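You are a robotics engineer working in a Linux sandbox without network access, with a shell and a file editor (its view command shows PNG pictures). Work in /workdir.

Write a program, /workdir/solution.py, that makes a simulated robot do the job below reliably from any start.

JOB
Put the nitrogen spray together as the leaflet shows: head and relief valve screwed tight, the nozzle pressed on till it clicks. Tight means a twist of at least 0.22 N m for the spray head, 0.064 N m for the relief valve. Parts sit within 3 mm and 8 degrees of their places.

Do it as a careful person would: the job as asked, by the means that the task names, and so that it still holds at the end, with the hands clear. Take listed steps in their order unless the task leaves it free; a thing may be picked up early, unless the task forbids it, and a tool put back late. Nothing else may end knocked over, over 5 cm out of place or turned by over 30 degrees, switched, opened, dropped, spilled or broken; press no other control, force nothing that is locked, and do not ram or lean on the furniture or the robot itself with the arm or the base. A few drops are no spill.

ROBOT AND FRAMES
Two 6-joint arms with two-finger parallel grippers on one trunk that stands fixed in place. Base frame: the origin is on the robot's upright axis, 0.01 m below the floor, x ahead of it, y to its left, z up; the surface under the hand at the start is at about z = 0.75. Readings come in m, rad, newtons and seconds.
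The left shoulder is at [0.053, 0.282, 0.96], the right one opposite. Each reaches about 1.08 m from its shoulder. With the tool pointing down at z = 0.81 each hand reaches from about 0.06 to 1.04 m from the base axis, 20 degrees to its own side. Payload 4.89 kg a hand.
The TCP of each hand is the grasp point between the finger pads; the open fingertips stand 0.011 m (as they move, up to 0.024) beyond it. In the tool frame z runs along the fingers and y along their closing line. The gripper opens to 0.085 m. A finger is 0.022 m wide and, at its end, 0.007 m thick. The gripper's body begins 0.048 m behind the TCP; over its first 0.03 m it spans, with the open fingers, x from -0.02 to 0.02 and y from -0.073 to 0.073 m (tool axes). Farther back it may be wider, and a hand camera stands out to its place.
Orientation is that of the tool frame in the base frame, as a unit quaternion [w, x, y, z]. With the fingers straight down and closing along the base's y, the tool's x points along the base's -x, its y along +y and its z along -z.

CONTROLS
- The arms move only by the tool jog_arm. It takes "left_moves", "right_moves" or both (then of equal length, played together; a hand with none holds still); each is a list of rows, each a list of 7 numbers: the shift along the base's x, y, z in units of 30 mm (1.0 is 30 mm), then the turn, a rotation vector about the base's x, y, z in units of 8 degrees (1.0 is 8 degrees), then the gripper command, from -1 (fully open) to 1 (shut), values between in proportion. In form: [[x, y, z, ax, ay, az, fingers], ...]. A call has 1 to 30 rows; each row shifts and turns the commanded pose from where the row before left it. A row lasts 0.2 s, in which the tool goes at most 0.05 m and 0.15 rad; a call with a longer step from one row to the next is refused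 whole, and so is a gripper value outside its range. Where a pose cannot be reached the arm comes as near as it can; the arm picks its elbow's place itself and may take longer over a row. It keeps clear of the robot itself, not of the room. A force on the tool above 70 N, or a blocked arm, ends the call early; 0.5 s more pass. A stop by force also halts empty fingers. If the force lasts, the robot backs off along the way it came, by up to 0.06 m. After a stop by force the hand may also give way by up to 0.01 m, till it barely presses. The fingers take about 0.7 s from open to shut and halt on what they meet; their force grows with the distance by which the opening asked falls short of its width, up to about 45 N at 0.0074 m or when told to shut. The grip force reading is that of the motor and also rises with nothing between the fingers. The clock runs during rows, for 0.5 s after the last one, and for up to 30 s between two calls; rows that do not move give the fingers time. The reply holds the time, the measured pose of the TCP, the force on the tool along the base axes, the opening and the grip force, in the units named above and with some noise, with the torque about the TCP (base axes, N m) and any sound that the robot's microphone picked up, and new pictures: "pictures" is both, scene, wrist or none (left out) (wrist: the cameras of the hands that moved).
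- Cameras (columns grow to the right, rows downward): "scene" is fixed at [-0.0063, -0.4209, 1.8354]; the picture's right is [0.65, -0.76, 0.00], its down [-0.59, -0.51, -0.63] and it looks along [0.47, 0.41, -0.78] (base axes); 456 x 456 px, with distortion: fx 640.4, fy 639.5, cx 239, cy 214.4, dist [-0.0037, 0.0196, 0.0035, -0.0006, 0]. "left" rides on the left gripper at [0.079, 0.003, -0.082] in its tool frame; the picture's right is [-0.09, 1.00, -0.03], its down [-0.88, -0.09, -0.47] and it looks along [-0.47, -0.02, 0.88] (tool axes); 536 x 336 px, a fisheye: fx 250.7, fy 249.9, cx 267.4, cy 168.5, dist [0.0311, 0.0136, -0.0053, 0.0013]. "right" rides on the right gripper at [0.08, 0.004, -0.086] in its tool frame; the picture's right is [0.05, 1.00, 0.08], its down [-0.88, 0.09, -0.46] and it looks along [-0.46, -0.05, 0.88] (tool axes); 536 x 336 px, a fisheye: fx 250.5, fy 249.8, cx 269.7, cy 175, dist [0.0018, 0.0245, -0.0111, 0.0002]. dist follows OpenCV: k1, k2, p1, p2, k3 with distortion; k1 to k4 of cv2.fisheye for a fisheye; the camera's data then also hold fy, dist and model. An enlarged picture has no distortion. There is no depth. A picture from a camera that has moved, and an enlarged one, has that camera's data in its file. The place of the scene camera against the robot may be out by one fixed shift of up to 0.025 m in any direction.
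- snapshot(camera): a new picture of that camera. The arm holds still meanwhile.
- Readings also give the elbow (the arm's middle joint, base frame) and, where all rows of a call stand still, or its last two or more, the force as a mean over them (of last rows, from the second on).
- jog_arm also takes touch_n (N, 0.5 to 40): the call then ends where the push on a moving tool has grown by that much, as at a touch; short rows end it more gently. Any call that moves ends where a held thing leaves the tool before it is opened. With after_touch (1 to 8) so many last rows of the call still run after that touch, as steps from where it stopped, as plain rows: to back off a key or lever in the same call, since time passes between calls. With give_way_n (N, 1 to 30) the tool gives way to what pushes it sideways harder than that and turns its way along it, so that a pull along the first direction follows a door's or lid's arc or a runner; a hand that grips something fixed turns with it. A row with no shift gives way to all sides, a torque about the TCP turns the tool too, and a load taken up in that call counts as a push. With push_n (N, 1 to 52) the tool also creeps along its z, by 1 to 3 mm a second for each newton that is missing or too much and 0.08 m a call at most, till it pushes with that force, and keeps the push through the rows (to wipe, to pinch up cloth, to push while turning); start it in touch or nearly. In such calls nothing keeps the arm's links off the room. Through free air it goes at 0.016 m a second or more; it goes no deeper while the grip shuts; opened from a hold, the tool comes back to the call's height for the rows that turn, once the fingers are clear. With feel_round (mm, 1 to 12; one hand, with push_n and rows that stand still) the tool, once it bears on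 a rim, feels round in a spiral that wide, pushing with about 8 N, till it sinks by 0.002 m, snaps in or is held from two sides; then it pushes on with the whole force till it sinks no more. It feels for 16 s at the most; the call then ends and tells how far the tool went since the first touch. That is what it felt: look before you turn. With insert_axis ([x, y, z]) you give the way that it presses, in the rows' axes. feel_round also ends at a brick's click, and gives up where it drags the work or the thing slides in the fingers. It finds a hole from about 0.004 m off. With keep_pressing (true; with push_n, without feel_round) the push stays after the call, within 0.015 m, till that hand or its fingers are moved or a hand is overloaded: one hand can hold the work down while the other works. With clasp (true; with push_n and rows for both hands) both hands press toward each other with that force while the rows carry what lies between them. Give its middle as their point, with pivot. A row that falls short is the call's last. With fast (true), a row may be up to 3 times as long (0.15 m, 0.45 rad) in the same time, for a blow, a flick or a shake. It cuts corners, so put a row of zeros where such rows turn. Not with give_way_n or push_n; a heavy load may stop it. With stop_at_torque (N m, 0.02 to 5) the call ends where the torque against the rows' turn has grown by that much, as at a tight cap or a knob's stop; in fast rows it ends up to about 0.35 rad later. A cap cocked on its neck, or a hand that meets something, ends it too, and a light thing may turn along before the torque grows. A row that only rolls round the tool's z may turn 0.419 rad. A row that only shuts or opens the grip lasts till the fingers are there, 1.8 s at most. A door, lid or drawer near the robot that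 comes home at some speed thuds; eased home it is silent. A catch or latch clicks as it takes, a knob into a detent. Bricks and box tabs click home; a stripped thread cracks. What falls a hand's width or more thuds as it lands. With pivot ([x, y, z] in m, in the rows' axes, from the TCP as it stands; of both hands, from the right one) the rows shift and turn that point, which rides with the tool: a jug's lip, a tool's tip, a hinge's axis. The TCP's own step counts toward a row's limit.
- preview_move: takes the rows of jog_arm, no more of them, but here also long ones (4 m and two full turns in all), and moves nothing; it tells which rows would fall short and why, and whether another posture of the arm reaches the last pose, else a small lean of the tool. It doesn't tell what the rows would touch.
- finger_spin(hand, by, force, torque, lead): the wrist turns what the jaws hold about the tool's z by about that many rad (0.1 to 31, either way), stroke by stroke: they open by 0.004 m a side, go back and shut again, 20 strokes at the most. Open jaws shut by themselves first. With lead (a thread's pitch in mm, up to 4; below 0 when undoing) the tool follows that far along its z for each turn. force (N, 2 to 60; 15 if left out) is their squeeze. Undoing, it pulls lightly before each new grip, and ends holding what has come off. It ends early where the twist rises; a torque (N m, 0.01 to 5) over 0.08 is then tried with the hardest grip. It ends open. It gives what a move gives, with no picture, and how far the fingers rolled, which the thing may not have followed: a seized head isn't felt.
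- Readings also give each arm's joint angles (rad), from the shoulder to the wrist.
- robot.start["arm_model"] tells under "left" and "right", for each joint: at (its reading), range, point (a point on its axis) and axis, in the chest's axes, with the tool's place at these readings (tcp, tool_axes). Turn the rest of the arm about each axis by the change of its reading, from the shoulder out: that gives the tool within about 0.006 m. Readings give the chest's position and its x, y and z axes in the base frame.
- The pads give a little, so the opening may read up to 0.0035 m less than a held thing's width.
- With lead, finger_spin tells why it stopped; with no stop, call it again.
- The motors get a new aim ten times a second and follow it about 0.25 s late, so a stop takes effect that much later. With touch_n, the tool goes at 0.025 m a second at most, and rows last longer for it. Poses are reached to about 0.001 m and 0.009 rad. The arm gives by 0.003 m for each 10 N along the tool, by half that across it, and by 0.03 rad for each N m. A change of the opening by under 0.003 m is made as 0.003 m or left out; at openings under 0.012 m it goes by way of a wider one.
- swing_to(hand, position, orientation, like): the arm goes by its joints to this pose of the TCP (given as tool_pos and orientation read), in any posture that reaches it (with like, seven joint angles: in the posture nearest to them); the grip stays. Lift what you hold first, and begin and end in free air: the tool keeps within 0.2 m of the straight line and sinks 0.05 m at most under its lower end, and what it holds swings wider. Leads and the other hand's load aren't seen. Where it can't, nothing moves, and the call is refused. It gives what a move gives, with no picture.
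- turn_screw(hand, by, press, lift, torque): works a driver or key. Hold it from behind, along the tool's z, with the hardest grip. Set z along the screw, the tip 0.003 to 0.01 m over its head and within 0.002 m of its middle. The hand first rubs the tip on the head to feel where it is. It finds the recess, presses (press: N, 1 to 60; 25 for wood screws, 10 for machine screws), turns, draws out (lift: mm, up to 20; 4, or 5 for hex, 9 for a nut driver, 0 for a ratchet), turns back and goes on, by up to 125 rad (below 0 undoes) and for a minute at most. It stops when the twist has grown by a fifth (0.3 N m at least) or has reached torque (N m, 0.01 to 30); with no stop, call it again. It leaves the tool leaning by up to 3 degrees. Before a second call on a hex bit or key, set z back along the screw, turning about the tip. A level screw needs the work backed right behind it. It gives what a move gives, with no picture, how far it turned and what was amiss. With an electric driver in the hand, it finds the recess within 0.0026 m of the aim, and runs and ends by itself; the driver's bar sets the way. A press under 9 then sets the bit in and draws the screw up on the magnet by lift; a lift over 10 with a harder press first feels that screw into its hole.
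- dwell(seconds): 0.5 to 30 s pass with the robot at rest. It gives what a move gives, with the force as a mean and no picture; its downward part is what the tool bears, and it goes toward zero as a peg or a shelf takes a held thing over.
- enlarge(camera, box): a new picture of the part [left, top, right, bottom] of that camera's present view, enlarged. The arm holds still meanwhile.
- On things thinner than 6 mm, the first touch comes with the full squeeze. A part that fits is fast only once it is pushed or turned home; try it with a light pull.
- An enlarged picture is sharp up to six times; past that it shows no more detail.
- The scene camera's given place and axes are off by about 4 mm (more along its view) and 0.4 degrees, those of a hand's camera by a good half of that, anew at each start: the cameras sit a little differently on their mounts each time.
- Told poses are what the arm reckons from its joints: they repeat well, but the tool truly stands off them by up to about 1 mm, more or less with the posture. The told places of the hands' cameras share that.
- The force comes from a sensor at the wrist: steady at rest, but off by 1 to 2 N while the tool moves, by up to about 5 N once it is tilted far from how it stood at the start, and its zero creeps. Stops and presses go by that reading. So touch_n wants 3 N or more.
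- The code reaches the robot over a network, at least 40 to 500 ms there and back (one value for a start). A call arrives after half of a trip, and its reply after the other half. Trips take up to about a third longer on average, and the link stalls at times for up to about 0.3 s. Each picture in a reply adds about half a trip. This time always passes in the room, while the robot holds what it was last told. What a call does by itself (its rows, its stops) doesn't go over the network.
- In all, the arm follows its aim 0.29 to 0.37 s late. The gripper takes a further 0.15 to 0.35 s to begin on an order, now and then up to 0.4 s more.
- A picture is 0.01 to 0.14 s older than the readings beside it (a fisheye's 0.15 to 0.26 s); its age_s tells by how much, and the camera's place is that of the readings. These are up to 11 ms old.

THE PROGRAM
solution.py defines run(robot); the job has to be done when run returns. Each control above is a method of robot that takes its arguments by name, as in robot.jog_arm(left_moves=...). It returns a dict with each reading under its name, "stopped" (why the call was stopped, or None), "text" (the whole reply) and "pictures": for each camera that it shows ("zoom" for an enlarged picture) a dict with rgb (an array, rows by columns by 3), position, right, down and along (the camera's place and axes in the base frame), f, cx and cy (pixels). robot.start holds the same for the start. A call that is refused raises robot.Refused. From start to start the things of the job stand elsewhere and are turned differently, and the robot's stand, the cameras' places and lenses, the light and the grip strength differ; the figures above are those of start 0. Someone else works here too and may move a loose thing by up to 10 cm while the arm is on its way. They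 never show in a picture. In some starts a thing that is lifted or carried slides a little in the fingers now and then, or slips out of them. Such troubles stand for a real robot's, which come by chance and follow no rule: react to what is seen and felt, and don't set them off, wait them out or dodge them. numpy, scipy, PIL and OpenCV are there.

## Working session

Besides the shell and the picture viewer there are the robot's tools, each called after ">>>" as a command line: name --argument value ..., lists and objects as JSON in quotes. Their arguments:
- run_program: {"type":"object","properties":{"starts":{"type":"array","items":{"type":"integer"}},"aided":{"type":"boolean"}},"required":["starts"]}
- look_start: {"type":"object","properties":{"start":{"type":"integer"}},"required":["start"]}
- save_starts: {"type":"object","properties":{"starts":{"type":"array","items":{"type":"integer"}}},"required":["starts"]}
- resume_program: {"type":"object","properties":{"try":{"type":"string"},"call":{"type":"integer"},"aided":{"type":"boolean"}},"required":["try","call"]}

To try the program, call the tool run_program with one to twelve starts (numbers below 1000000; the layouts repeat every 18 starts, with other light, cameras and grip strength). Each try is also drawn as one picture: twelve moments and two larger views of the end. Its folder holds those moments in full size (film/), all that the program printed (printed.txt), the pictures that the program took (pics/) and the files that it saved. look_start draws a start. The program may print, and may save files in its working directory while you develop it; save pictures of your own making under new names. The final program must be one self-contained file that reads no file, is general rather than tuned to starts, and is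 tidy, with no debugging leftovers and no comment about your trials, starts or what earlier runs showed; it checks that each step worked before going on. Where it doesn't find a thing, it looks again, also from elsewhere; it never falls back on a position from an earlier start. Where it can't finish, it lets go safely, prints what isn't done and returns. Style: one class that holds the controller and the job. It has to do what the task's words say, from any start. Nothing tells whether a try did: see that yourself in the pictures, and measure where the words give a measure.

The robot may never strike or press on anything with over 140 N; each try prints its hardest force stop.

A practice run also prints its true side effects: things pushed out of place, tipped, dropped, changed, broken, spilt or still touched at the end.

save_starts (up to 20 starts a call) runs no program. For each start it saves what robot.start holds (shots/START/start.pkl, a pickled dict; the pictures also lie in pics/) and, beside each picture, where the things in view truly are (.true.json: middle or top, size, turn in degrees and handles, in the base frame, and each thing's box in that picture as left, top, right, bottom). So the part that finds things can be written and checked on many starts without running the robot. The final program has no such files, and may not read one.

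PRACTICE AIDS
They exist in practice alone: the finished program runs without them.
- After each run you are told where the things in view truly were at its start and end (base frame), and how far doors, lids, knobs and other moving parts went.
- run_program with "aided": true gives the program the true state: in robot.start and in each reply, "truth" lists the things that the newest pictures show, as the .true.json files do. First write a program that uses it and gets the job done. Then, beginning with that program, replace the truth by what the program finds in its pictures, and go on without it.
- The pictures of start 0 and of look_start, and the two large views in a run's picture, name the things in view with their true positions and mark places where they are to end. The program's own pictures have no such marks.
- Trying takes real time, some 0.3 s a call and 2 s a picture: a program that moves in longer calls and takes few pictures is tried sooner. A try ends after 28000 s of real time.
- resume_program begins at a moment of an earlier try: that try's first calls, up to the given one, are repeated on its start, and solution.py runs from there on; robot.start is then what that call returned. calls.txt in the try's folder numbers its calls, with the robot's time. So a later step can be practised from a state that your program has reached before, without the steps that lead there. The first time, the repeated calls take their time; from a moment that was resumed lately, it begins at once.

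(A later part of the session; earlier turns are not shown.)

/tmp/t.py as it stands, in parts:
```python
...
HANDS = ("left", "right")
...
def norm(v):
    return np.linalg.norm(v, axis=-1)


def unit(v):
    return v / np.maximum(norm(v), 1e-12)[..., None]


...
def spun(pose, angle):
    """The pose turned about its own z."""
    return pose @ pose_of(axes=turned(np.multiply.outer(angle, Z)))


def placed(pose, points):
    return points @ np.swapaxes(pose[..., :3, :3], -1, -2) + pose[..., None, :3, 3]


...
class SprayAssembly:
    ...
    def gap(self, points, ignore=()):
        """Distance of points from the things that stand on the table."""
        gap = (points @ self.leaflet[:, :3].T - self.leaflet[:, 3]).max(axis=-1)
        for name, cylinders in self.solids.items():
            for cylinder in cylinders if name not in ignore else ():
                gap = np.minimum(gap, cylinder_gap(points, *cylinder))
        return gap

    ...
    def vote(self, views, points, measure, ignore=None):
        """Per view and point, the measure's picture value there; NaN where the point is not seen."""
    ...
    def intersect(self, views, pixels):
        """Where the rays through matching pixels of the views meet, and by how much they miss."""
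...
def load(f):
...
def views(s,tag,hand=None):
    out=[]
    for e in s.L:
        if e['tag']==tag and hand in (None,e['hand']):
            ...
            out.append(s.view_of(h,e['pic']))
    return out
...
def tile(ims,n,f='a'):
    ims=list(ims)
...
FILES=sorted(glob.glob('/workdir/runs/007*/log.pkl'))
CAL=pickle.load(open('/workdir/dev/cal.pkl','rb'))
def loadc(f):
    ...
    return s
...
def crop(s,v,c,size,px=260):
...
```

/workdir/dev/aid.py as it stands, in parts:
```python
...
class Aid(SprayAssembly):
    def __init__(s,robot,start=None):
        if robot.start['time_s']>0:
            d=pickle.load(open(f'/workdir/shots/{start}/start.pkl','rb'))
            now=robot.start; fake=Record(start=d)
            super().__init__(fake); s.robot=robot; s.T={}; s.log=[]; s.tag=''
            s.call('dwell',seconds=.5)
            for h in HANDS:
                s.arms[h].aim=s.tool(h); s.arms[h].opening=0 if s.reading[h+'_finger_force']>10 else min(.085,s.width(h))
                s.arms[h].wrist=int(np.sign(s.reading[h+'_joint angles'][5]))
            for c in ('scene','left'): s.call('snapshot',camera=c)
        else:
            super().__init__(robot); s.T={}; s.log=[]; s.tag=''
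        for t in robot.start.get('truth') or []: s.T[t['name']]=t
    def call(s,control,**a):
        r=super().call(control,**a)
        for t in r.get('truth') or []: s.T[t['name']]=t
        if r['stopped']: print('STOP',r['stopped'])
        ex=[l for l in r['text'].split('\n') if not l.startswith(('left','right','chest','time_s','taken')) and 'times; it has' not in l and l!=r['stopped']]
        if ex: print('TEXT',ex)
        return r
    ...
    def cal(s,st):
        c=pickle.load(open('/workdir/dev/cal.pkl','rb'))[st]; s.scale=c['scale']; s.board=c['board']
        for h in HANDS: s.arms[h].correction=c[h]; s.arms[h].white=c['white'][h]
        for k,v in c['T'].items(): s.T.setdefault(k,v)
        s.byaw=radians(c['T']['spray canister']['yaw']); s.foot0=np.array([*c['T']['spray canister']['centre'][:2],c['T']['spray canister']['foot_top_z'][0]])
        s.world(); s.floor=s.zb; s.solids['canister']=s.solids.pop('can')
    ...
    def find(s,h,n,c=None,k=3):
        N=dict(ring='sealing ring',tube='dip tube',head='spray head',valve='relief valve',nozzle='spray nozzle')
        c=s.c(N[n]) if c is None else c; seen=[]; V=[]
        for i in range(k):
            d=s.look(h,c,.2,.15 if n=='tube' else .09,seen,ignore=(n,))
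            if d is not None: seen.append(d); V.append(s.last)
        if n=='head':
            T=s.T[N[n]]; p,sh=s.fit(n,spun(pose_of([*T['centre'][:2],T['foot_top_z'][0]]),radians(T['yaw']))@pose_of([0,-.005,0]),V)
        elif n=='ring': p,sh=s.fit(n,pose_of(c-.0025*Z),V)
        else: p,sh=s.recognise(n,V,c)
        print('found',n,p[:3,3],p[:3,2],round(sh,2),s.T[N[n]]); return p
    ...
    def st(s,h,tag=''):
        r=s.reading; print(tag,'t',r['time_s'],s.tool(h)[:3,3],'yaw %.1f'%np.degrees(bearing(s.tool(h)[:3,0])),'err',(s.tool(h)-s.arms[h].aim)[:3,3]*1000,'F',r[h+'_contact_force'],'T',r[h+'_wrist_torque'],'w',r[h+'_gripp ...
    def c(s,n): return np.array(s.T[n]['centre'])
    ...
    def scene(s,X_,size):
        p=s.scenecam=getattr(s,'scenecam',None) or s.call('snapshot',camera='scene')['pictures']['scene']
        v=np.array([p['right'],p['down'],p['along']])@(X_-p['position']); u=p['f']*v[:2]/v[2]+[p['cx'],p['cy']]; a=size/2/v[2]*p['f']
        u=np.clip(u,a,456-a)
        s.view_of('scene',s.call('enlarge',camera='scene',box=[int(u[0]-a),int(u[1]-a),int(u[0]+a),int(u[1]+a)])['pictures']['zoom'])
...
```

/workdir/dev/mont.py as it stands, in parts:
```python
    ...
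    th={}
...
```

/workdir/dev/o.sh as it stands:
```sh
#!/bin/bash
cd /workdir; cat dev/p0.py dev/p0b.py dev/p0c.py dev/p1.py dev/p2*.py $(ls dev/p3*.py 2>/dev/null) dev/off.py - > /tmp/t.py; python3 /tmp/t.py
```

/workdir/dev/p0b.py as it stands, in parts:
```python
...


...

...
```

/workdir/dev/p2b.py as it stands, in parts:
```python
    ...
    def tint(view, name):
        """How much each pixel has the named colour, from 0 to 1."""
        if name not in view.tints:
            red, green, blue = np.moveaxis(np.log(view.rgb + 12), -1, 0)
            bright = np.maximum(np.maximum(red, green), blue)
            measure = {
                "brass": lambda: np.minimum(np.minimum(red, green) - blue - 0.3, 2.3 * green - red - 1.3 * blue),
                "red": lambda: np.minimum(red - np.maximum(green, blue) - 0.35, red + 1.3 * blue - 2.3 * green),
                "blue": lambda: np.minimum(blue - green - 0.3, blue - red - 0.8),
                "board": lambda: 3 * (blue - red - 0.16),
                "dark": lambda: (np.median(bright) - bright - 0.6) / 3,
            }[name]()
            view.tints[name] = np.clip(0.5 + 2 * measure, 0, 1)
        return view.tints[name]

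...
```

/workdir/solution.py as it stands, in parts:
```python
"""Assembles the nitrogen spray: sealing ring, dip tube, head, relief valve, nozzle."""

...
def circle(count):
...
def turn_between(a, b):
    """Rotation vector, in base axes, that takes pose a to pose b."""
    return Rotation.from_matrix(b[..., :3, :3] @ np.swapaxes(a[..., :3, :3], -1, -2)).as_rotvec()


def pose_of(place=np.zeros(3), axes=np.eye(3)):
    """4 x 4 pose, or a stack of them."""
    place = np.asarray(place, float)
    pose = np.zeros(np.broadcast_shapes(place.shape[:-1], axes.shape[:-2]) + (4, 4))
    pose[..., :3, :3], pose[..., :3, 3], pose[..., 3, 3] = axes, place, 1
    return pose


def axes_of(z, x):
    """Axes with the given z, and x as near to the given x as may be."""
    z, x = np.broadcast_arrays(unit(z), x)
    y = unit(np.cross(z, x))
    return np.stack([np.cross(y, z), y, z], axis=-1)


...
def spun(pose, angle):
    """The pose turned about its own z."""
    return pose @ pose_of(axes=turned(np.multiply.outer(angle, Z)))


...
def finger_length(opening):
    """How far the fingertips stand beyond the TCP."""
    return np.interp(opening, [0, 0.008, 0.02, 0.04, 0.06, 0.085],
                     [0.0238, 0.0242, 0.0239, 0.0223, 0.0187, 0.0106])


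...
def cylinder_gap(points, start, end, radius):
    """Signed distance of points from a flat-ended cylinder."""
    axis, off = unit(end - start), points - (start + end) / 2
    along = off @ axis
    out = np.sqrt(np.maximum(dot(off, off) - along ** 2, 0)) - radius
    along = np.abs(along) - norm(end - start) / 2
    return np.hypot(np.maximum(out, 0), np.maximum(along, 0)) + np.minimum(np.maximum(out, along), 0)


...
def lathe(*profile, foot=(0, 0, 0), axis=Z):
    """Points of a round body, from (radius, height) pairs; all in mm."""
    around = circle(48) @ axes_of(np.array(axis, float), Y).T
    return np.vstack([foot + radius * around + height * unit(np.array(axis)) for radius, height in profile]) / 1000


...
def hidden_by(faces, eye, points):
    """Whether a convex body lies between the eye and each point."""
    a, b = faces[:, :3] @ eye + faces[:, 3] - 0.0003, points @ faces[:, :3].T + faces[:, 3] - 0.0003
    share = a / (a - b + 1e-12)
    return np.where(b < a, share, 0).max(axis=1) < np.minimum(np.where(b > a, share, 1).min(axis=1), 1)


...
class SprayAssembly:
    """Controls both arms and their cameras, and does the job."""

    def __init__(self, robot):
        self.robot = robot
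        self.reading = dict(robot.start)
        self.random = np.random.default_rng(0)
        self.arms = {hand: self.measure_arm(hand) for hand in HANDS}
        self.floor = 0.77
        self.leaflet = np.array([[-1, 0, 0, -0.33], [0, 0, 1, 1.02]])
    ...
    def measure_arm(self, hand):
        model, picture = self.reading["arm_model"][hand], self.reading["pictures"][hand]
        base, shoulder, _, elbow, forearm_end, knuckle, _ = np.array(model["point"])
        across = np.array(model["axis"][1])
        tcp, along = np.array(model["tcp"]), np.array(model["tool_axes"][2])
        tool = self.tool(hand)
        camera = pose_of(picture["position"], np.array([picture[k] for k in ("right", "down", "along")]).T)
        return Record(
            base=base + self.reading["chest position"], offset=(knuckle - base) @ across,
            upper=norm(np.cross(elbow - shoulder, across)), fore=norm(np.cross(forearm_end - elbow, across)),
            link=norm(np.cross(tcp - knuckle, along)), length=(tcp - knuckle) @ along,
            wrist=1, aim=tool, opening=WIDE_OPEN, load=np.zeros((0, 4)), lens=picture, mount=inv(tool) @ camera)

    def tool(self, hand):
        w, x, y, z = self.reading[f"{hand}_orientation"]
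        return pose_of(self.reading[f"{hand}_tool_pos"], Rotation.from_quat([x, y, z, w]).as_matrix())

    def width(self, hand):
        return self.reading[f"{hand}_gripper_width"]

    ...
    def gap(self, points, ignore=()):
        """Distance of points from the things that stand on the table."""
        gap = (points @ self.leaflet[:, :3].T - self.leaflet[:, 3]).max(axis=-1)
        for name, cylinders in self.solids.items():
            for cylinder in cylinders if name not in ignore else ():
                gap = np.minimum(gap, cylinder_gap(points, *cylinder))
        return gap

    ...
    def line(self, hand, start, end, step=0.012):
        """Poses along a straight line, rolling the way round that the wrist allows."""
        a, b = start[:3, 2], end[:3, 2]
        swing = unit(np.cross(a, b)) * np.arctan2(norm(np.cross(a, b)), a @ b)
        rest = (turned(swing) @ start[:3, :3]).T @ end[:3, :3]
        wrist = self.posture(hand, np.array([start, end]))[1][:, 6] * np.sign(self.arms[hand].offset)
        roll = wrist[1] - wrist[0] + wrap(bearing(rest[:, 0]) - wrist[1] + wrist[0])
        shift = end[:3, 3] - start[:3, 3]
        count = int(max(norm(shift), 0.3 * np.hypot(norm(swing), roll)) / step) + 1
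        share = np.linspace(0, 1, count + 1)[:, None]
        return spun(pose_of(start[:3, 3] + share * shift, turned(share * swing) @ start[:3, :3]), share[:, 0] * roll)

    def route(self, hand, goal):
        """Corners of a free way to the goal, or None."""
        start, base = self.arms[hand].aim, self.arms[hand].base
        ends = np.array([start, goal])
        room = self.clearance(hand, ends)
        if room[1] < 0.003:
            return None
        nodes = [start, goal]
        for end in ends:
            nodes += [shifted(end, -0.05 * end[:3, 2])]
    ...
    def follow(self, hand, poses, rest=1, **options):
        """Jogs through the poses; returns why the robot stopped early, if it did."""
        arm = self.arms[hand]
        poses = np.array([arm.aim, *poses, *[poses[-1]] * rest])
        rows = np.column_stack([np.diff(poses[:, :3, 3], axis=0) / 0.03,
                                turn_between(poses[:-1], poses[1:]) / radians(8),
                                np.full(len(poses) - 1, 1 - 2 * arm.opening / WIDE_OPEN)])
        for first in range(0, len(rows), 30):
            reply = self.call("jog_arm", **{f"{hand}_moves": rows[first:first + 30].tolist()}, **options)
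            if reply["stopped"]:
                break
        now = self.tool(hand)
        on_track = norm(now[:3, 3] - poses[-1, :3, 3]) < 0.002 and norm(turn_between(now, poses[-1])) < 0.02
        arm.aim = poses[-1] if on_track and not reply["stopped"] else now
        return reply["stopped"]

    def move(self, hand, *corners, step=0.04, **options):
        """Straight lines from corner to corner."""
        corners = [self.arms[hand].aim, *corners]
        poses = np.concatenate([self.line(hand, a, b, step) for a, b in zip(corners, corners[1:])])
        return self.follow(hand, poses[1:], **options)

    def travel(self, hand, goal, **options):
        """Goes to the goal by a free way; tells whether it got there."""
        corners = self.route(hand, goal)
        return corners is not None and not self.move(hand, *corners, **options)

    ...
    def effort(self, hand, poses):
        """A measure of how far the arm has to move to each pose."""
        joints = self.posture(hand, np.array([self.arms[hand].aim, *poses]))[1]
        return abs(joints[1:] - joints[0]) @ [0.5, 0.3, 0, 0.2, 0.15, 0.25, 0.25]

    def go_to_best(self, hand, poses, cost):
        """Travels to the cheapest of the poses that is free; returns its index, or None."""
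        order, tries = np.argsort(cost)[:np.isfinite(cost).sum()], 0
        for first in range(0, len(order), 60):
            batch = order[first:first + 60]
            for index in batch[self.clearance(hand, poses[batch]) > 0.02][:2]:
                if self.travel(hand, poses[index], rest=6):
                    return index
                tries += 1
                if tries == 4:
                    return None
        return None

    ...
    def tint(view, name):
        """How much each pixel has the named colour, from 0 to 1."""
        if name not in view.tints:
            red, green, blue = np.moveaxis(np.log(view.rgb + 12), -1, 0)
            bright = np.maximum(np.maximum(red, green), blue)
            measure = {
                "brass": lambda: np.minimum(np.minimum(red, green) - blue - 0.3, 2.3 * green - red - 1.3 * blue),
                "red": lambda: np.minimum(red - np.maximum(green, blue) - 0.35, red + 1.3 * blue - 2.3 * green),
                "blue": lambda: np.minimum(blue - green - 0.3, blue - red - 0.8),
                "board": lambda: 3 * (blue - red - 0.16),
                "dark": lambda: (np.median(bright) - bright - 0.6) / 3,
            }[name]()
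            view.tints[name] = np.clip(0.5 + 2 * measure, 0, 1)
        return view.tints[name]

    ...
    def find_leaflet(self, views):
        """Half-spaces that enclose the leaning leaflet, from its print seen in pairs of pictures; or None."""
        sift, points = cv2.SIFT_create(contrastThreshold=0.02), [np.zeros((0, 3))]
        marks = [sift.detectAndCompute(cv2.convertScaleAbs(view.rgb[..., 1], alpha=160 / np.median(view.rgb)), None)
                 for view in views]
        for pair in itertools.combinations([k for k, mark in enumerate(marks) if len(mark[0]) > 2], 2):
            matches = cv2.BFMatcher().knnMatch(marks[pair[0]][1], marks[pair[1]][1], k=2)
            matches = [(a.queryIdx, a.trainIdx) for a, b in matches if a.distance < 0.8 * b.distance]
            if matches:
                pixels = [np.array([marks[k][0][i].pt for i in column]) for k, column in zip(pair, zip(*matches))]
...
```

View /workdir/view/a.png

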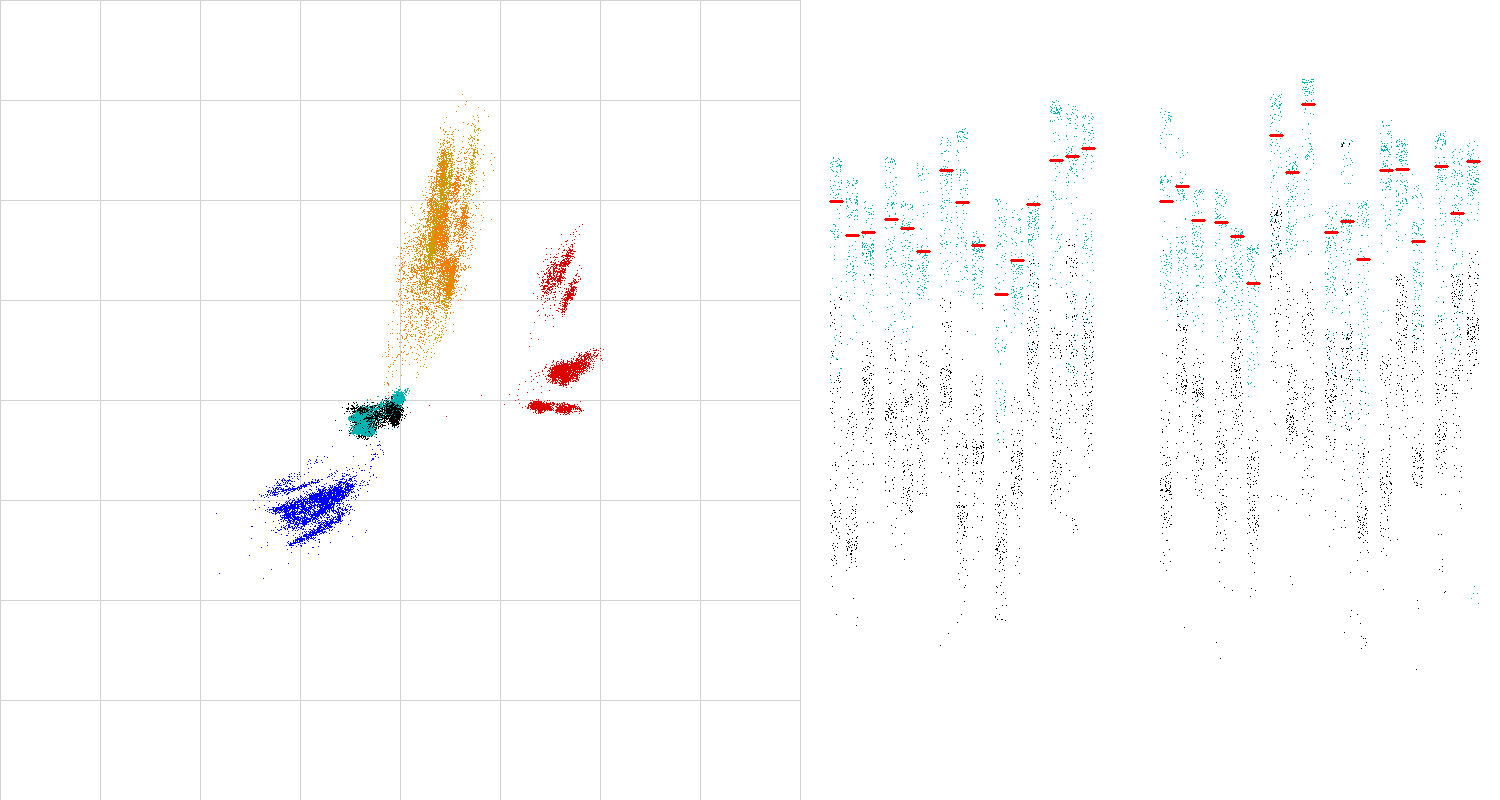

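```bash
cd /workdir; python3 - <<'E'
p=open('dev/p2b.py').read()
a=p.index('            measure = {'); b=p.index('            }[name]()')
p=p[:a]+'''            warm, yellow = red - green, green - blue
            measure = {
                "brass": lambda: np.minimum(yellow - 0.3, 0.4 + 0.2 * yellow - warm),
                "red": lambda: warm - 0.25 * np.maximum(yellow, 0) - 0.33,
                "blue": lambda: -1.5 * (yellow + 0.4 * warm + 0.38),
                "board": lambda: -3 * (yellow + warm + 0.16),
                "dark": lambda: (np.median(bright) - bright - 0.6) / 3,
'''+p[b:]
open('dev/p2b.py','w').write(p)
E
dev/o.sh <<'E'
from scipy.spatial import KDTree
from scipy.sparse.csgraph import connected_components
def blobs(self, views, tint, low, high, step):
    cells=[]
    for view in views:
        eye=self.eye(view); far=norm((low+high)/2-eye[:3,3]); skip=max(1,int(.7*step*view.f/far))
        pixels=skip*np.argwhere(self.tint(view,tint)[::skip,::skip]>.5)[:,::-1]
        rays=unit(np.insert((pixels-view.middle)/view.f,2,1,axis=-1)@eye[:3,:3].T)
        for d in np.arange(.05,far+norm(high-low)/2,step):
            q=eye[:3,3]+d*rays; cells.append(q[((q>low)&(q<high)).all(axis=1)])
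    cells=np.unique(np.round(np.vstack(cells)/step),axis=0)*step
    votes=self.vote(views,cells,lambda v:self.tint(v,tint)); cells=cells[(votes>.5).sum(0)>=2]
    votes=self.vote(views,cells,lambda v:self.tint(v,tint),()); yes=(votes>.5).sum(0)
    cells=cells[(yes>=2)&(yes>=.7*np.isfinite(votes).sum(0))&(self.gap(cells)>.002)]
    if not len(cells): return []
    tree=KDTree(cells); n,l=connected_components(tree.sparse_distance_matrix(tree,2.1*step))
    return sorted([cells[l==k] for k in range(n)],key=len)[::-1]
I=[]
for f in FILES:
    s=loadc(f); V=views(s,'survey'); can,stand=CAL[s.st]['bores']; t=time.time()
    s.solids=dict(c=[(can-.12*Z,can,.034)],s=[(stand-.1*Z,stand,.017)])
    d=pickle.load(open(f'/workdir/shots/{s.st}/start.pkl','rb')); o=[]
    for h in HANDS:
        px=d['pictures'][h]['rgb'][::3,100:-100:3].reshape(-1,3).astype(float); px=px[(px.sum(1)>np.median(px.sum(1)))&(px.max(1)<250)]
        o.append(abs(np.diff(np.log(np.median(px/px.mean(1,keepdims=True),axis=0)/s.arms[h].white))).max().round(2))
    for tint in ('red','brass','blue'):
        o.append('|')
        for c in blobs(s,V,tint,np.array([.35,-.6,s.floor-.008]),np.array([1.05,.6,s.floor+.08]),.003)[:5]:
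            m=c.mean(0); k=min(s.T,key=lambda k:norm(m-s.T[k]['centre'])); e=norm(m-s.T[k]['centre'])
            o.append(f"{k.split()[-1] if e<.04 else '?'}:{len(c)},L{2*norm(c-m).max()*1000:.0f},z{(m[2]-s.floor)*1000:.0f}")
    print(s.st,*o,'%.1fs'%(time.time()-t))
    if s.st in (1,3,9):
        b=spun(s.board,pi*(placed(inv(s.board),stand[None])[0,0]>0)); b[:3,3]=[*s.T['nitrogen spray board']['centre'][:2],s.floor]
        W=views(s,'spray nozzle')[:2]; px={1:[(197,230),(229,232)],3:[(57,220),(52,225)],9:[(64,95),(61,96)]}[s.st]
        print('   peg',placed(inv(b),s.intersect(W,[np.array([p])*536/260 for p in px])[0])/s.scale)
    if s.st in (1,3,9,14): I+=[crop(s,v,can-.06*Z,.16,390) for v in V[2:3]]
tile(I,4)
E
```

```text
1 0.09 0.09 | ring:923,L70,z8 | tube:296,L83,z5 valve:199,L29,z1 ?:128,L38,z9 ?:38,L30,z69 ?:21,L15,z55 | nozzle:152,L36,z7 ?:10,L25,z58 1.2s
   peg [[ 0.1894 -0.0501  0.0102]]
10 0.07 0.02 | ring:1159,L76,z10 | valve:218,L36,z7 tube:85,L83,z2 ?:38,L19,z17 head:4,L7,z48 ?:1,L0,z54 | nozzle:189,L55,z3 nozzle:3,L6,z30 0.8s
11 0.03 0.06 | ring:956,L77,z9 | valve:196,L30,z1 tube:117,L83,z-1 ?:33,L21,z11 ?:5,L6,z56 head:2,L4,z49 | nozzle:123,L26,z6 0.8s
12 0.05 0.08 | ring:800,L72,z8 ?:2,L4,z44 ?:2,L4,z78 | valve:211,L29,z2 ?:92,L34,z69 tube:61,L74,z5 ?:57,L23,z15 ?:44,L35,z60 | nozzle:74,L23,z-2 ?:1,L0,z55 0.9s
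14 0.04 0.04 | ring:837,L72,z10 ?:3,L4,z41 | valve:320,L65,z11 tube:122,L79,z7 ?:60,L28,z15 ?:15,L11,z52 tube:11,L13,z-4 | nozzle:73,L19,z-2 ?:5,L17,z61 ?:1,L0,z51 ?:1,L0,z72 ?:1,L0,z81 0.8s
15 0.08 0.09 | ring:912,L76,z9 | valve:360,L55,z10 head:51,L19,z59 head:3,L6,z47 tube:2,L3,z41 ?:2,L3,z53 | nozzle:170,L40,z2 0.9s
17 0.04 0.02 | ring:962,L79,z10 ring:1,L0,z41 | valve:384,L58,z7 tube:140,L88,z1 ?:63,L23,z9 tube:8,L8,z-6 head:5,L8,z48 | nozzle:176,L29,z6 1.0s
2 0.07 0.03 | ring:1084,L71,z11 | valve:219,L36,z3 tube:94,L80,z5 ?:48,L20,z8 ?:22,L17,z69 valve:9,L10,z39 | nozzle:184,L60,z5 0.9s
3 0.06 0.06 | ring:942,L78,z10 | valve:250,L42,z9 tube:54,L83,z4 ?:52,L19,z6 head:4,L9,z50 ?:1,L0,z60 | nozzle:142,L34,z7 0.9s
   peg [[ 0.1902 -0.0508  0.0108]]
6 0.06 0.03 | ring:561,L67,z10 ?:3,L6,z-7 ?:3,L8,z3 ?:3,L6,z14 ?:2,L3,z8 | valve:345,L74,z12 ?:98,L49,z63 tube:67,L83,z5 ?:20,L21,z71 ?:19,L22,z27 | nozzle:67,L20,z-2 ?:4,L8,z56 ?:4,L13,z66 0.8s
8 0.04 0.07 | ring:1234,L76,z12 | valve:259,L38,z5 ?:106,L94,z-1 lead:28,L57,z-7 ?:16,L18,z17 lead:3,L5,z-8 | nozzle:331,L72,z10 1.0s
9 0.05 0.04 | ring:708,L69,z10 ?:1,L0,z77 | valve:177,L25,z1 ?:123,L69,z12 ?:72,L55,z61 tube:65,L92,z2 head:5,L8,z46 | nozzle:135,L26,z4 ?:1,L0,z77 1.1s
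   peg [[ 0.1899 -0.0508  0.0125]]
```

View /workdir/view/a.png

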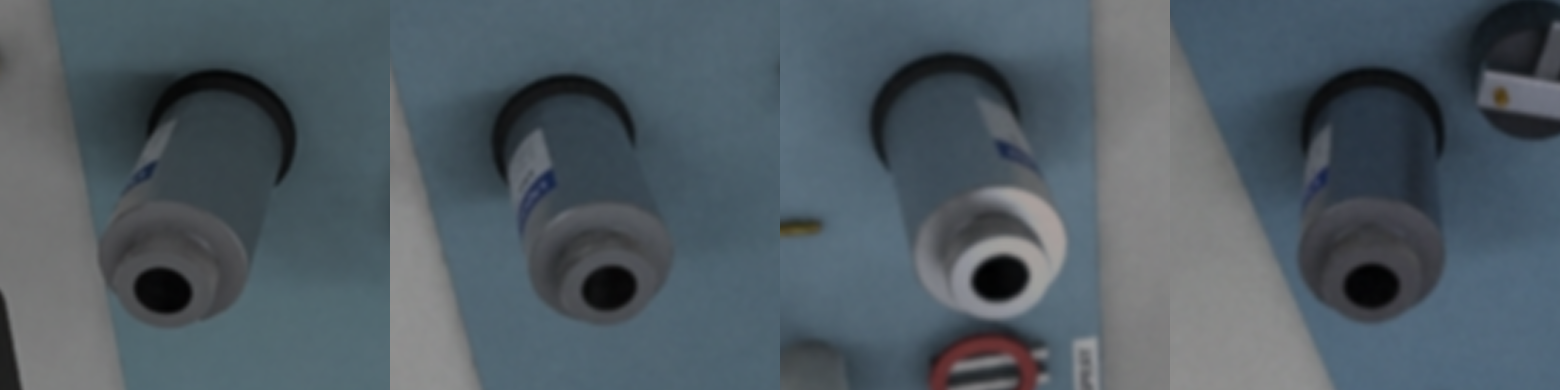

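```bash
cd /workdir; mkdir -p dev/old; mv dev/p*.py dev/aid.py dev/e?.py dev/base.py dev/t1.py dev/t_*.py dev/shapes.py dev/mont.py dev/old/
cat > dev/m0.py <<'E'
"""Assembles the nitrogen spray: sealing ring, dip tube, head, relief valve, nozzle."""

import heapq
import itertools
from types import SimpleNamespace as Record

import cv2
import numpy as np
from numpy import pi, radians
from numpy.linalg import inv
from scipy import ndimage
from scipy.optimize import least_squares
from scipy.spatial import ConvexHull, KDTree
from scipy.spatial.transform import Rotation

X, Y, Z = np.eye(3)
HANDS = ("left", "right")
OTHER = {"left": "right", "right": "left"}
WIDE_OPEN = 0.085
HALF_FINGER = 0.011
LEAFLET_WIDTH, LEAFLET_HEIGHT = 0.42, 0.265
GOOD_MATCH = 0.42  # share of a thing's outline that has to lie on edges of the pictures

# Motions that a fit may use: rows of a shift and a turn, in base axes.
ANY_WAY = np.eye(6)
SHIFT, SLIDE, SLIDE_AND_TURN, UPRIGHT = (ANY_WAY[rows] for rows in ([0, 1, 2], [0, 1], [0, 1, 5], [0, 1, 2, 5]))


def norm(v):
    return np.sqrt(dot(v, v))


def dot(a, b):
    return np.einsum("...i,...i", a, b)


def unit(v):
    return v / np.maximum(norm(v), 1e-12)[..., None]


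def heading(angle):
    return np.stack([np.cos(angle), np.sin(angle), np.zeros_like(angle, float)], axis=-1)


def angles(count):
    return np.arange(count) * 2 * pi / count


def bearing(v):
    return np.arctan2(v[..., 1], v[..., 0])


def wrap(angle):
    return (angle + pi) % (2 * pi) - pi


def directions(count, rises):
    """Straight up, and count directions all round for each angle over the horizon, in degrees."""
    return np.vstack([Z, *[np.cos(rise) * heading(angles(count)) + np.sin(rise) * Z for rise in radians(rises)]])


def turned(vector):
    return Rotation.from_rotvec(vector).as_matrix()


def turn_between(a, b):
    """Rotation vector, in base axes, that takes pose a to pose b."""
    return Rotation.from_matrix(b[..., :3, :3] @ np.swapaxes(a[..., :3, :3], -1, -2)).as_rotvec()


def pose_of(place=np.zeros(3), axes=np.eye(3)):
    """4 x 4 pose, or a stack of them."""
    place = np.asarray(place, float)
    pose = np.zeros(np.broadcast_shapes(place.shape[:-1], axes.shape[:-2]) + (4, 4))
    pose[..., :3, :3], pose[..., :3, 3], pose[..., 3, 3] = axes, place, 1
    return pose


def camera_pose(picture):
    return pose_of(picture["position"], np.array([picture[axis] for axis in ("right", "down", "along")]).T)


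def axes_of(z, x):
    """Axes with the given z, and x as near to the given x as may be."""
    z, x = np.broadcast_arrays(unit(z), x)
    y = unit(np.cross(z, x))
    return np.stack([np.cross(y, z), y, z], axis=-1)


def shifted(pose, shift):
    return pose_of(pose[..., :3, 3] + shift, pose[..., :3, :3])


def spun(pose, angle):
    """The pose turned about its own z."""
    return pose @ pose_of(axes=turned(np.multiply.outer(angle, Z)))


def placed(pose, points):
    """A point, or rows of points, of the pose's frame in the base frame."""
    if np.ndim(points) == 1:
        return pose[..., :3, :3] @ points + pose[..., :3, 3]
    return points @ np.swapaxes(pose[..., :3, :3], -1, -2) + pose[..., None, :3, 3]


def grid(low, high, step):
    return np.stack(np.meshgrid(*[np.arange(a, b, step) for a, b in zip(low, high)], indexing="ij"), axis=-1)


def cylinder_gap(points, start, end, radius):
    """Signed distance of points from a flat-ended cylinder."""
    length, off = norm(end - start), points - (start + end) / 2
    along = off @ (end - start) / length
    out = np.sqrt(np.abs(dot(off, off) - along ** 2)) - radius
    along = np.abs(along) - length / 2
    return np.where((out > 0) & (along > 0), np.sqrt(out ** 2 + along ** 2), np.maximum(out, along))


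def hidden_by(faces, eye, points):
    """Whether a convex body lies between the eye and each point."""
    a, b = faces[:, :3] @ eye + faces[:, 3] - 0.0003, points @ faces[:, :3].T + faces[:, 3] - 0.0003
    share = a / (a - b + 1e-12)
    return np.where(b < a, share, 0).max(axis=1) < np.minimum(np.where(b > a, share, 1).min(axis=1), 1)


def sample(image, pixels):
    return cv2.remap(image, np.float32(pixels), None, cv2.INTER_LINEAR, borderMode=cv2.BORDER_REPLICATE)


def finger_length(opening):
    """How far the fingertips stand beyond the TCP."""
    return np.interp(opening, [0, 0.008, 0.02, 0.04, 0.06, 0.085], [0.0238, 0.0242, 0.0239, 0.0223, 0.0187, 0.0106])


def hand_spheres(opening):
    """Gripper and camera as rows of x, y, z, radius in the tool frame; the first 24 are the pads."""
    half, tip = opening / 2, finger_length(opening)
    swing = np.interp(opening, [0, WIDE_OPEN], [0.68, -0.12])
    knuckle = np.array([0.0306 + 0.0317 * np.cos(swing), -0.084 + 0.0317 * np.sin(swing)])
    outer, inner = np.array([half + 0.0253, tip - 0.051]), np.array([half + 0.0078, tip - 0.045])
    quarter = [(x, half + 0.0035, tip - back, 0.0037) for x in (0.0025, 0.0078) for back in (0.0035, 0.010)]
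    quarter += [(0.006, half + r, tip - back, r) for back, r in ((0.018, 0.0055), (0.029, 0.0065))]
    quarter += [(0.006, *p, 0.008) for p in np.linspace(outer, knuckle, 4)]
    quarter += [(0.012, *p, 0.008) for p in np.linspace(inner, (0.0127, -0.077), 4)[:3]]
    spheres = [(i * x, j * y, z, r) for x, y, z, r in quarter for i in (1, -1) for j in (1, -1)]
    spheres += [(0, y, -0.085, 0.029) for y in (0.017, -0.017)]
    spheres += [(0, 0, -0.104, 0.042), (0, 0, -0.13, 0.043), (-0.036, 0, -0.125, 0.02)]
    spheres += [(0.055, 0, -0.112, 0.017), (0.085, 0, -0.096, 0.025)]
    return np.array(spheres)


def hand_boxes(opening):
    """Corners of boxes, in the tool frame, that cover the gripper in a picture."""
    half, tip = 500 * opening, 1000 * finger_length(opening)
    boxes = [box((-42, 42), (-45, 45), (-140, -78)), box((-21, 21), (-45, 45), (-80, -62))]
    for side in (1, -1):
        boxes += [np.vstack([box((-11.5, 11.5), (side * (half - 0.3), side * (half + thick)), (z,))
                             for z, thick in ((tip + 0.5, 8), (tip - 45, 17))]),
                  box((-21, 21), (side * (half + 1), side * (half + 45)), (-85, tip - 37))]
    return boxes


def lathe(*profile, foot=(0, 0, 0), axis=Z):
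    """Points of a round body, from (radius, height) pairs; all in mm."""
    around = heading(angles(48)) @ axes_of(axis, Y).T
    return np.vstack([foot + radius * around + height * axis for radius, height in profile]) / 1000


def box(xs, ys, zs):
    return np.array(list(itertools.product(xs, ys, zs))) / 1000


def piece(points, tint=None, outlined=True):
    """A convex piece of a thing, the colour that sets it off from its ground, and whether its outline shows."""
    solid = np.ptp(points, axis=0).min() > 0
    faces = np.unique(ConvexHull(points).equations.round(6), axis=0) if solid else None
    return Record(points=points, faces=faces, tint=tint, outlined=outlined)


def post(radius, low, high, x=0, y=0):
    return (x, y, low), (x, y, high), radius


# The things at full size, in mm, each upright on its own origin.
#   pieces: what the cameras see; bulk: cylinders to keep clear of; middle: height of its coloured part's middle;
#   span: its largest extent; handles: width and lowest fingertip height of each place to grip it by;
#   rests: rises of its axis, in degrees, at which it can be put down;
#   seat: the thing it goes on, the place there, and the heights at which it is clear above the seat,
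#   is about to enter it, rests on it loosely and is home.
THINGS = {
    "board": Record(
        pieces=[piece(box((-250, 250), (-110, 110), (0,)), "board")],
        bulk=[post(19, 0, 106, -130, 40), post(3.5, 0, 12, 190, -50), ((-145, -82, -6), (-145, -18, -6), 12)],
        middle=0),
    "canister": Record(
        pieces=[piece(lathe((10.9, 121)), "dark"), piece(lathe((18, 104), (18, 120.6)), outlined=False),
                piece(lathe((29, 0), (29, 101), (26, 104)), outlined=False)],
        bulk=[post(34, 0, 9), post(29.5, 0, 103), post(18, 103, 121)],
        middle=121, span=60),
    "ring": Record(
        pieces=[piece(lathe((27, 0.2), (27.5, 0.7), (27.5, 4.3), (27, 4.8)), "red")],
        bulk=[post(27.5, 0, 5)],
        middle=2.5, span=55, handles=[(55, 0)], rests=[90],
        seat=Record(on="canister", x=0, clear=133, mouth=121, loose=105, home=105)),
    "tube": Record(
        pieces=[piece(lathe((1.7, 0), (2.8, 1), (2.8, 89)), "brass"),
                piece(lathe((6.25, 100.7), (6.25, 115.5)), "brass"),
                piece(lathe((14.8, 98), (14.8, 100.7))), piece(lathe((8.5, 89), (10.35, 91), (10.35, 98)))],
        bulk=[post(2.8, 0, 89), post(10.4, 89, 98), post(14.8, 98, 100.7), post(6.25, 100.7, 116)],
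        middle=65, span=116, handles=[(12.5, 102.5), (5.6, 63), (5.6, 40), (5.6, 17)], rests=[7],
        seat=Record(on="canister", x=0, clear=135, mouth=32, loose=23, home=23)),
    "head": Record(
        pieces=[piece(lathe((28.2, 0), (28.2, 31.3), (26.7, 32.8)), "dark"),
                piece(box((-26, 26), (-7.8, 7.8), (33.2, 45.4))),
                piece(lathe((2.9, 45.8), (2.9, 53.3), (2, 54.3), foot=(-18, 0, 0)), "brass"),
                piece(lathe((2.9, 45.8), (2.9, 54.1), (2, 55.1), foot=(18, 0, 0))),
                piece(np.vstack([box((-4.5, 4.5), (7,), (41.7, 42.3)), box((-4.5, 4.5), (37.1,), (51.6, 52.2))]))],
        bulk=[post(28, 0, 33), ((-26, 0, 38), (26, 0, 38), 9), post(3, 45, 55, -18), post(3, 45, 55, 18),
              ((-2.5, 7, 40), (-2.5, 38, 50), 2.3), ((2.5, 7, 40), (2.5, 38, 50), 2.3)],
        middle=18, span=75, handles=[(56, 9)], rests=[90, 0],
        seat=Record(on="canister", x=0, clear=150, mouth=124, loose=115.4, home=110)),
    "valve": Record(
        pieces=[piece(lathe((8.6, 0), (9.3, 0.7), (9.1, 10), (8.8, 18.8), (5.5, 20.8), (0, 22.3)), "brass"),
                piece(lathe((3.2, -0.35)))],
        bulk=[post(9, 0, 22)],
        middle=10.5, span=24, handles=[(18, 2)], rests=[0, 90],
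        seat=Record(on="head", x=-18, clear=65, mouth=54.3, loose=51.8, home=45.5)),
    "nozzle": Record(
        pieces=[piece(lathe((5.7, 0), (6.3, 0.6), (6.3, 17.6), (3, 21.8)), "blue"),
                piece(lathe((1.4, 20), (1.4, 30))),
                piece(lathe((1.4, 2), (1.4, 34), foot=(3.9, 0, 35.2), axis=np.array([0.948, 0, 0.317])))],
        bulk=[post(6.3, 0, 20), post(1.5, 20, 34), ((1, 0, 34), (37, 0, 46), 1.5)],
        middle=10, span=55, handles=[(12.6, 2)], rests=[0, 90],
        seat=Record(on="head", x=18, clear=66, mouth=55.1, loose=50, home=45.5)),
}


E
cat > dev/m1.py <<'E'
class SprayAssembly:
    """Controls both arms and their cameras, and does the job."""

    def __init__(self, robot):
        self.robot = robot
        self.reading = dict(robot.start)
        self.random = np.random.default_rng(0)
        self.arms = {hand: self.measure_arm(hand) for hand in HANDS}
        self.scale = 0.96  # size of the things against THINGS, till it is measured
        self.poses = {"board": pose_of(0.77 * Z)}
        self.leaflet = np.array([[-1, 0, 0, -0.33], [0, 0, 1, 1.02]])  # till it is found, all room over the table
        self.solids = {}
        self.shapes = {name: thing.pieces for name, thing in THINGS.items()}
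        self.fitted = {}  # poses of the parts on the canister, in its frame
        self.sounds = ""

    # ---------------------------------------------------------------- what stands where

    def metres(self, millimetres):
        return np.multiply(millimetres, self.scale / 1000)

    @property
    def floor(self):
        return self.poses["board"][2, 3]

    def middle(self, name, pose):
        return placed(pose, self.metres(THINGS[name].middle * Z))

    def note(self, name, pose):
        self.poses[name] = pose
        self.solids[name] = [(*placed(pose, self.metres([start, end])), self.metres(radius))
                             for start, end, radius in THINGS[name].bulk]
        if name == "canister":
            for part, place in self.fitted.items():
                self.note(part, pose @ place)

    def count_as_fitted(self, name, fitted=True):
        """Makes the part one with the canister, for the cameras too, or loose again."""
        self.fitted[name] = inv(self.poses["canister"]) @ self.poses[name]
        if not fitted:
            del self.fitted[name]
        self.shapes["canister"] = THINGS["canister"].pieces + [
            piece(placed(place, self.scale * each.points) / self.scale, each.tint)
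            for part, place in self.fitted.items() for each in THINGS[part].pieces if each.faces is not None]

    def spheres(self, name, pose):
        """The thing as rows of x, y, z, radius."""
        rows = []
        for start, end, radius in THINGS[name].bulk:
            size = min(radius, norm(np.subtract(end, start)) / 2)
            inset = size * unit(np.subtract(end, start))
            points = np.linspace(start + inset, end - inset, 2 if size < radius else 6)
            points = points[:, None] + (radius - size) * heading(angles(8 if size < radius else 1))
            rows.append(np.insert(placed(pose, self.metres(points.reshape(-1, 3))), 3, self.metres(size), axis=1))
        return np.vstack(rows)

    def height(self, points):
        """Distance of points from the board and the table."""
        local = placed(inv(self.poses["board"]), points)
        out, up = norm(np.maximum(abs(local[..., :2]) - self.metres([250, 110]), 0)), local[..., 2]
        return np.where(out > 0, np.minimum(np.hypot(out, np.maximum(up, 0)), up + self.metres(8)), up)

    def gap(self, points, ignore=()):
        """Distance of points from the things that stand on the table."""
        gap = (points @ self.leaflet[:, :3].T - self.leaflet[:, 3]).max(axis=-1)
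        for name, cylinders in self.solids.items():
            for cylinder in cylinders if name not in ignore else ():
                gap = np.minimum(gap, cylinder_gap(points, *cylinder))
        return gap

    # ---------------------------------------------------------------- arms

    def measure_arm(self, hand):
        model, picture = self.reading["arm_model"][hand], self.reading["pictures"][hand]
        base, shoulder, _, elbow, forearm_end, knuckle, _ = np.array(model["point"])
        across = np.array(model["axis"][1])
        tcp, along = np.array(model["tcp"]), np.array(model["tool_axes"][2])
        return Record(
            base=base + self.reading["chest position"], offset=(knuckle - base) @ across,
            upper=norm(np.cross(elbow - shoulder, across)), fore=norm(np.cross(forearm_end - elbow, across)),
            link=norm(np.cross(tcp - knuckle, along)), length=(tcp - knuckle) @ along,
            opening=WIDE_OPEN, held=None, hold=None,
            lens=picture, mount=inv(self.tool(hand)) @ camera_pose(picture), correction=np.eye(4), white=np.ones(3))

    def tool(self, hand):
        w, x, y, z = self.reading[f"{hand}_orientation"]
        return pose_of(self.reading[f"{hand}_tool_pos"], Rotation.from_quat([x, y, z, w]).as_matrix())

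    def width(self, hand):
        return self.reading[f"{hand}_gripper_width"]

    def nearer_first(self, point):
        return sorted(HANDS, key=lambda hand: norm(point - self.arms[hand].base))

    def posture(self, hand, poses):
        """For a stack of tool poses: the angle left to the nearest limit, the joints, and the arm as spheres."""
        arm = self.arms[hand]
        side = np.sign(arm.offset)
        x, z = poses[:, :3, 0], poses[:, :3, 2]
        centre = poses[:, :3, 3] - arm.length * z
        off = centre - arm.base
        pan = bearing(off) - np.arcsin(np.clip(arm.offset / norm(off[:, :2]), -1, 1))
        ahead, inward = heading(pan), side * heading(pan + pi / 2)
        link = side * unit(np.cross(z, inward))
        knuckle = centre - arm.link * link
        out, up = dot(knuckle - arm.base, ahead), knuckle[:, 2] - arm.base[2]
        fold = np.arccos(np.clip((out ** 2 + up ** 2 - arm.upper ** 2 - arm.fore ** 2)
                                 / (2 * arm.upper * arm.fore), -1, 1))
        lean = np.arctan2(out, up) - np.arctan2(arm.fore * np.sin(fold), arm.upper + arm.fore * np.cos(fold))
        nod = lean + fold + np.arctan2(link[:, 2], dot(link, ahead))
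        bend = np.arccos(np.clip(dot(z, inward), -1, 1))
        roll = np.arctan2(dot(np.cross(x, link), z), -dot(x, link))
        slack = np.min([fold - 0.22, 2.6 - fold, 4.55 - nod, 5 * (out - 0.15), np.sin(bend) - 0.3, 2.96 - abs(roll)], 0)

        elbow = arm.base + arm.upper * (np.sin(lean)[:, None] * ahead + np.cos(lean)[:, None] * Z)
        wide = abs(arm.offset) * inward
        links = [(arm.base + wide, elbow + wide, 0.066, 9), (elbow + 1.25 * wide, elbow, 0.078, 4),
                 (elbow, knuckle - wide, 0.056, 10), (knuckle - 1.2 * wide, knuckle, 0.054, 5),
                 (knuckle - 0.025 * link, centre, 0.054, 4), (centre - 0.025 * z, centre + 0.085 * z, 0.05, 4)]
        points = np.concatenate([np.linspace(a, b, count, axis=1) for a, b, _, count in links], axis=1)
        radii = np.concatenate([[radius] * count for *_, radius, count in links])
        return Record(slack=slack, joints=np.stack([pan, lean, fold, nod, bend, roll], axis=-1), roll=roll,
                      points=points, radii=radii)

    def arm_gap(self, hand, points):
        """Distance of points from an arm as it stands."""
        pose, spheres = self.tool(hand), hand_spheres(self.width(hand))
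        arm = self.posture(hand, pose[None])
        centres = np.vstack([arm.points[0], placed(pose, spheres[:, :3])])
        square = dot(points, points)[..., None] - 2 * points @ centres.T + dot(centres, centres)
        return (np.sqrt(np.abs(square)) - np.append(arm.radii, spheres[:, 3])).min(axis=-1)

    def clearance(self, hand, poses, slack=0.0):
        """Free room round arm, hand and load at each pose of a journey; -1 where it is out of reach."""
        arm, spheres = self.arms[hand], hand_spheres(self.width(hand))
        if arm.held:
            spheres = np.vstack([spheres, self.spheres(arm.held, inv(arm.hold))])
        body = self.posture(hand, poses)
        points = np.concatenate([placed(poses, spheres[:, :3]), body.points], axis=1)
        gap = np.min([self.gap(points, [arm.held]), self.height(points), self.arm_gap(OTHER[hand], points) - 0.02], 0)
        return np.where(body.slack > slack, (gap - np.append(spheres[:, 3], body.radii)).min(axis=1), -1)

    def elbow_room(self, hand, poses, opening, ignore=()):
        """Room to spare at each working pose, where the pads may come close to things; below 0 if there is none."""
        spheres, body = hand_spheres(opening), self.posture(hand, poses)
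        points = np.concatenate([placed(poses, spheres[:, :3]), body.points], axis=1)
        radii = np.append(spheres[:, 3], body.radii)
        pad = np.arange(len(radii)) < 24
        gap = np.minimum(self.gap(points, ignore), self.height(points) + 0.003 * pad) - radii
        spare = np.where(pad, 4 * (gap + 0.001), gap - np.where(radii > 0.01, 0.01, 0.002))
        return np.where(body.slack > 0.06, spare.min(axis=1), -1)

    def effort(self, hand, poses):
        """A measure of how far the arm has to move to each pose."""
        joints = self.posture(hand, np.array([self.tool(hand), *poses])).joints
        return abs(joints[1:] - joints[0]) @ [0.5, 0.3, 0.2, 0.15, 0.25, 0.25]

    def line(self, hand, start, end, step=0.012):
        """Poses along a straight line, rolling the way round that the wrist allows."""
        a, b = start[:3, 2], end[:3, 2]
        swing = unit(np.cross(a, b)) * np.arctan2(norm(np.cross(a, b)), a @ b)
        rest = (turned(swing) @ start[:3, :3]).T @ end[:3, :3]
        wrist = np.diff(self.posture(hand, np.array([start, end])).roll)[0]
        roll = wrist + wrap(bearing(rest[:, 0]) - wrist)
        shift = end[:3, 3] - start[:3, 3]
        count = int(max(norm(shift), 0.22 * np.hypot(norm(swing), roll)) / step) + 1
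        share = np.linspace(0, 1, count + 1)[:, None]
        return spun(pose_of(start[:3, 3] + share * shift, turned(share * swing) @ start[:3, :3]), share[:, 0] * roll)

    def route(self, hand, goal):
        """Corners of a free way to the goal, or None."""
        ends, base = np.array([self.tool(hand), goal]), self.arms[hand].base
        slack = min(self.posture(hand, ends).slack[0] - 0.02, 0)
        room = self.clearance(hand, ends, slack)
        if room[1] < 0.003:
            return None
        nodes = []
        for end in ends:
            nodes += [shifted(end, -0.05 * end[:3, 2])]
            for lift, pull in ((0.04, 0), (0.09, 0), (0.15, 0), (0.22, 0), (0.09, 0.08), (0.2, 0.1), (0.3, 0.2)):
                nodes += list(pose_of(end[:3, 3] + lift * Z + pull * unit(base - end[:3, 3]), ends[:, :3, :3]))
        for _ in range(30):
            place = ends[self.random.integers(2), :3, 3] + self.random.uniform([-0.25, -0.25, 0], [0.1, 0.25, 0.3])
            nodes += [pose_of(place, axes_of(-Z, heading(self.random.uniform(-pi, pi))))]
        nodes = np.array(nodes)
        nodes = np.concatenate([ends, nodes[self.clearance(hand, nodes) > 0.02]])
        cost = norm(nodes[:, None, :3, 3] - nodes[:, :3, 3]) + 0.03
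        cost += 0.1 * np.array([norm(turn_between(node, nodes)) for node in nodes])
        queue, done = [(0, 0, [0])], set()
        while queue:
            _, spent, way = heapq.heappop(queue)
            if way[-1] in done:
                continue
            if len(way) > 1:
                poses = self.line(hand, nodes[way[-2]], nodes[way[-1]])
                from_ends = norm(poses[:, None, :3, 3] - ends[:, :3, 3])
                need = np.minimum((room - 0.002 + 0.1 * from_ends).min(axis=1), 0.018)
                if any((self.clearance(hand, poses[::skip], slack) < need[::skip]).any() for skip in (4, 1)):
                    continue
            if way[-1] == 1:
                return nodes[way[1:]]
            done.add(way[-1])
            for k in set(range(len(nodes))) - done:
                further = spent + cost[way[-1], k]
                heapq.heappush(queue, (further + cost[k, 1], further, way + [k]))
        return None

    def call(self, control, **arguments):
        reply = getattr(self.robot, control)(**arguments)
        self.reading.update(reply)
        self.sounds += "".join(line for line in reply["text"].splitlines() if line.startswith("heard"))
        return reply

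    def follow(self, hand, poses, rest=1, **options):
        """Jogs through the poses, then stands still for some rows; returns why it stopped early, or ""."""
        poses = [self.tool(hand), *poses]
        poses = np.array(poses + poses[-1:] * rest)
        rows = np.column_stack([np.diff(poses[:, :3, 3], axis=0) / 0.03,
                                turn_between(poses[:-1], poses[1:]) / radians(8),
                                np.full(len(poses) - 1, 1 - 2 * self.arms[hand].opening / WIDE_OPEN)])
        for batch in np.array_split(rows, -(-len(rows) // 30)):
            stopped = self.call("jog_arm", **{f"{hand}_moves": batch.tolist()}, **options)["stopped"]
            if stopped:
                return stopped
        return ""

    def move(self, hand, *corners, step=0.03, **options):
        """Straight lines from corner to corner."""
        corners = [self.tool(hand), *corners]
        poses = np.concatenate([self.line(hand, a, b, step) for a, b in zip(corners, corners[1:])])
        return self.follow(hand, poses[1:], **options)

    def rise(self, hand, by, **options):
        return self.move(hand, shifted(self.tool(hand), by * Z), **{"step": 0.012, **options})

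    def settle(self, hand, goal, within=0.0005):
        for _ in range(6):
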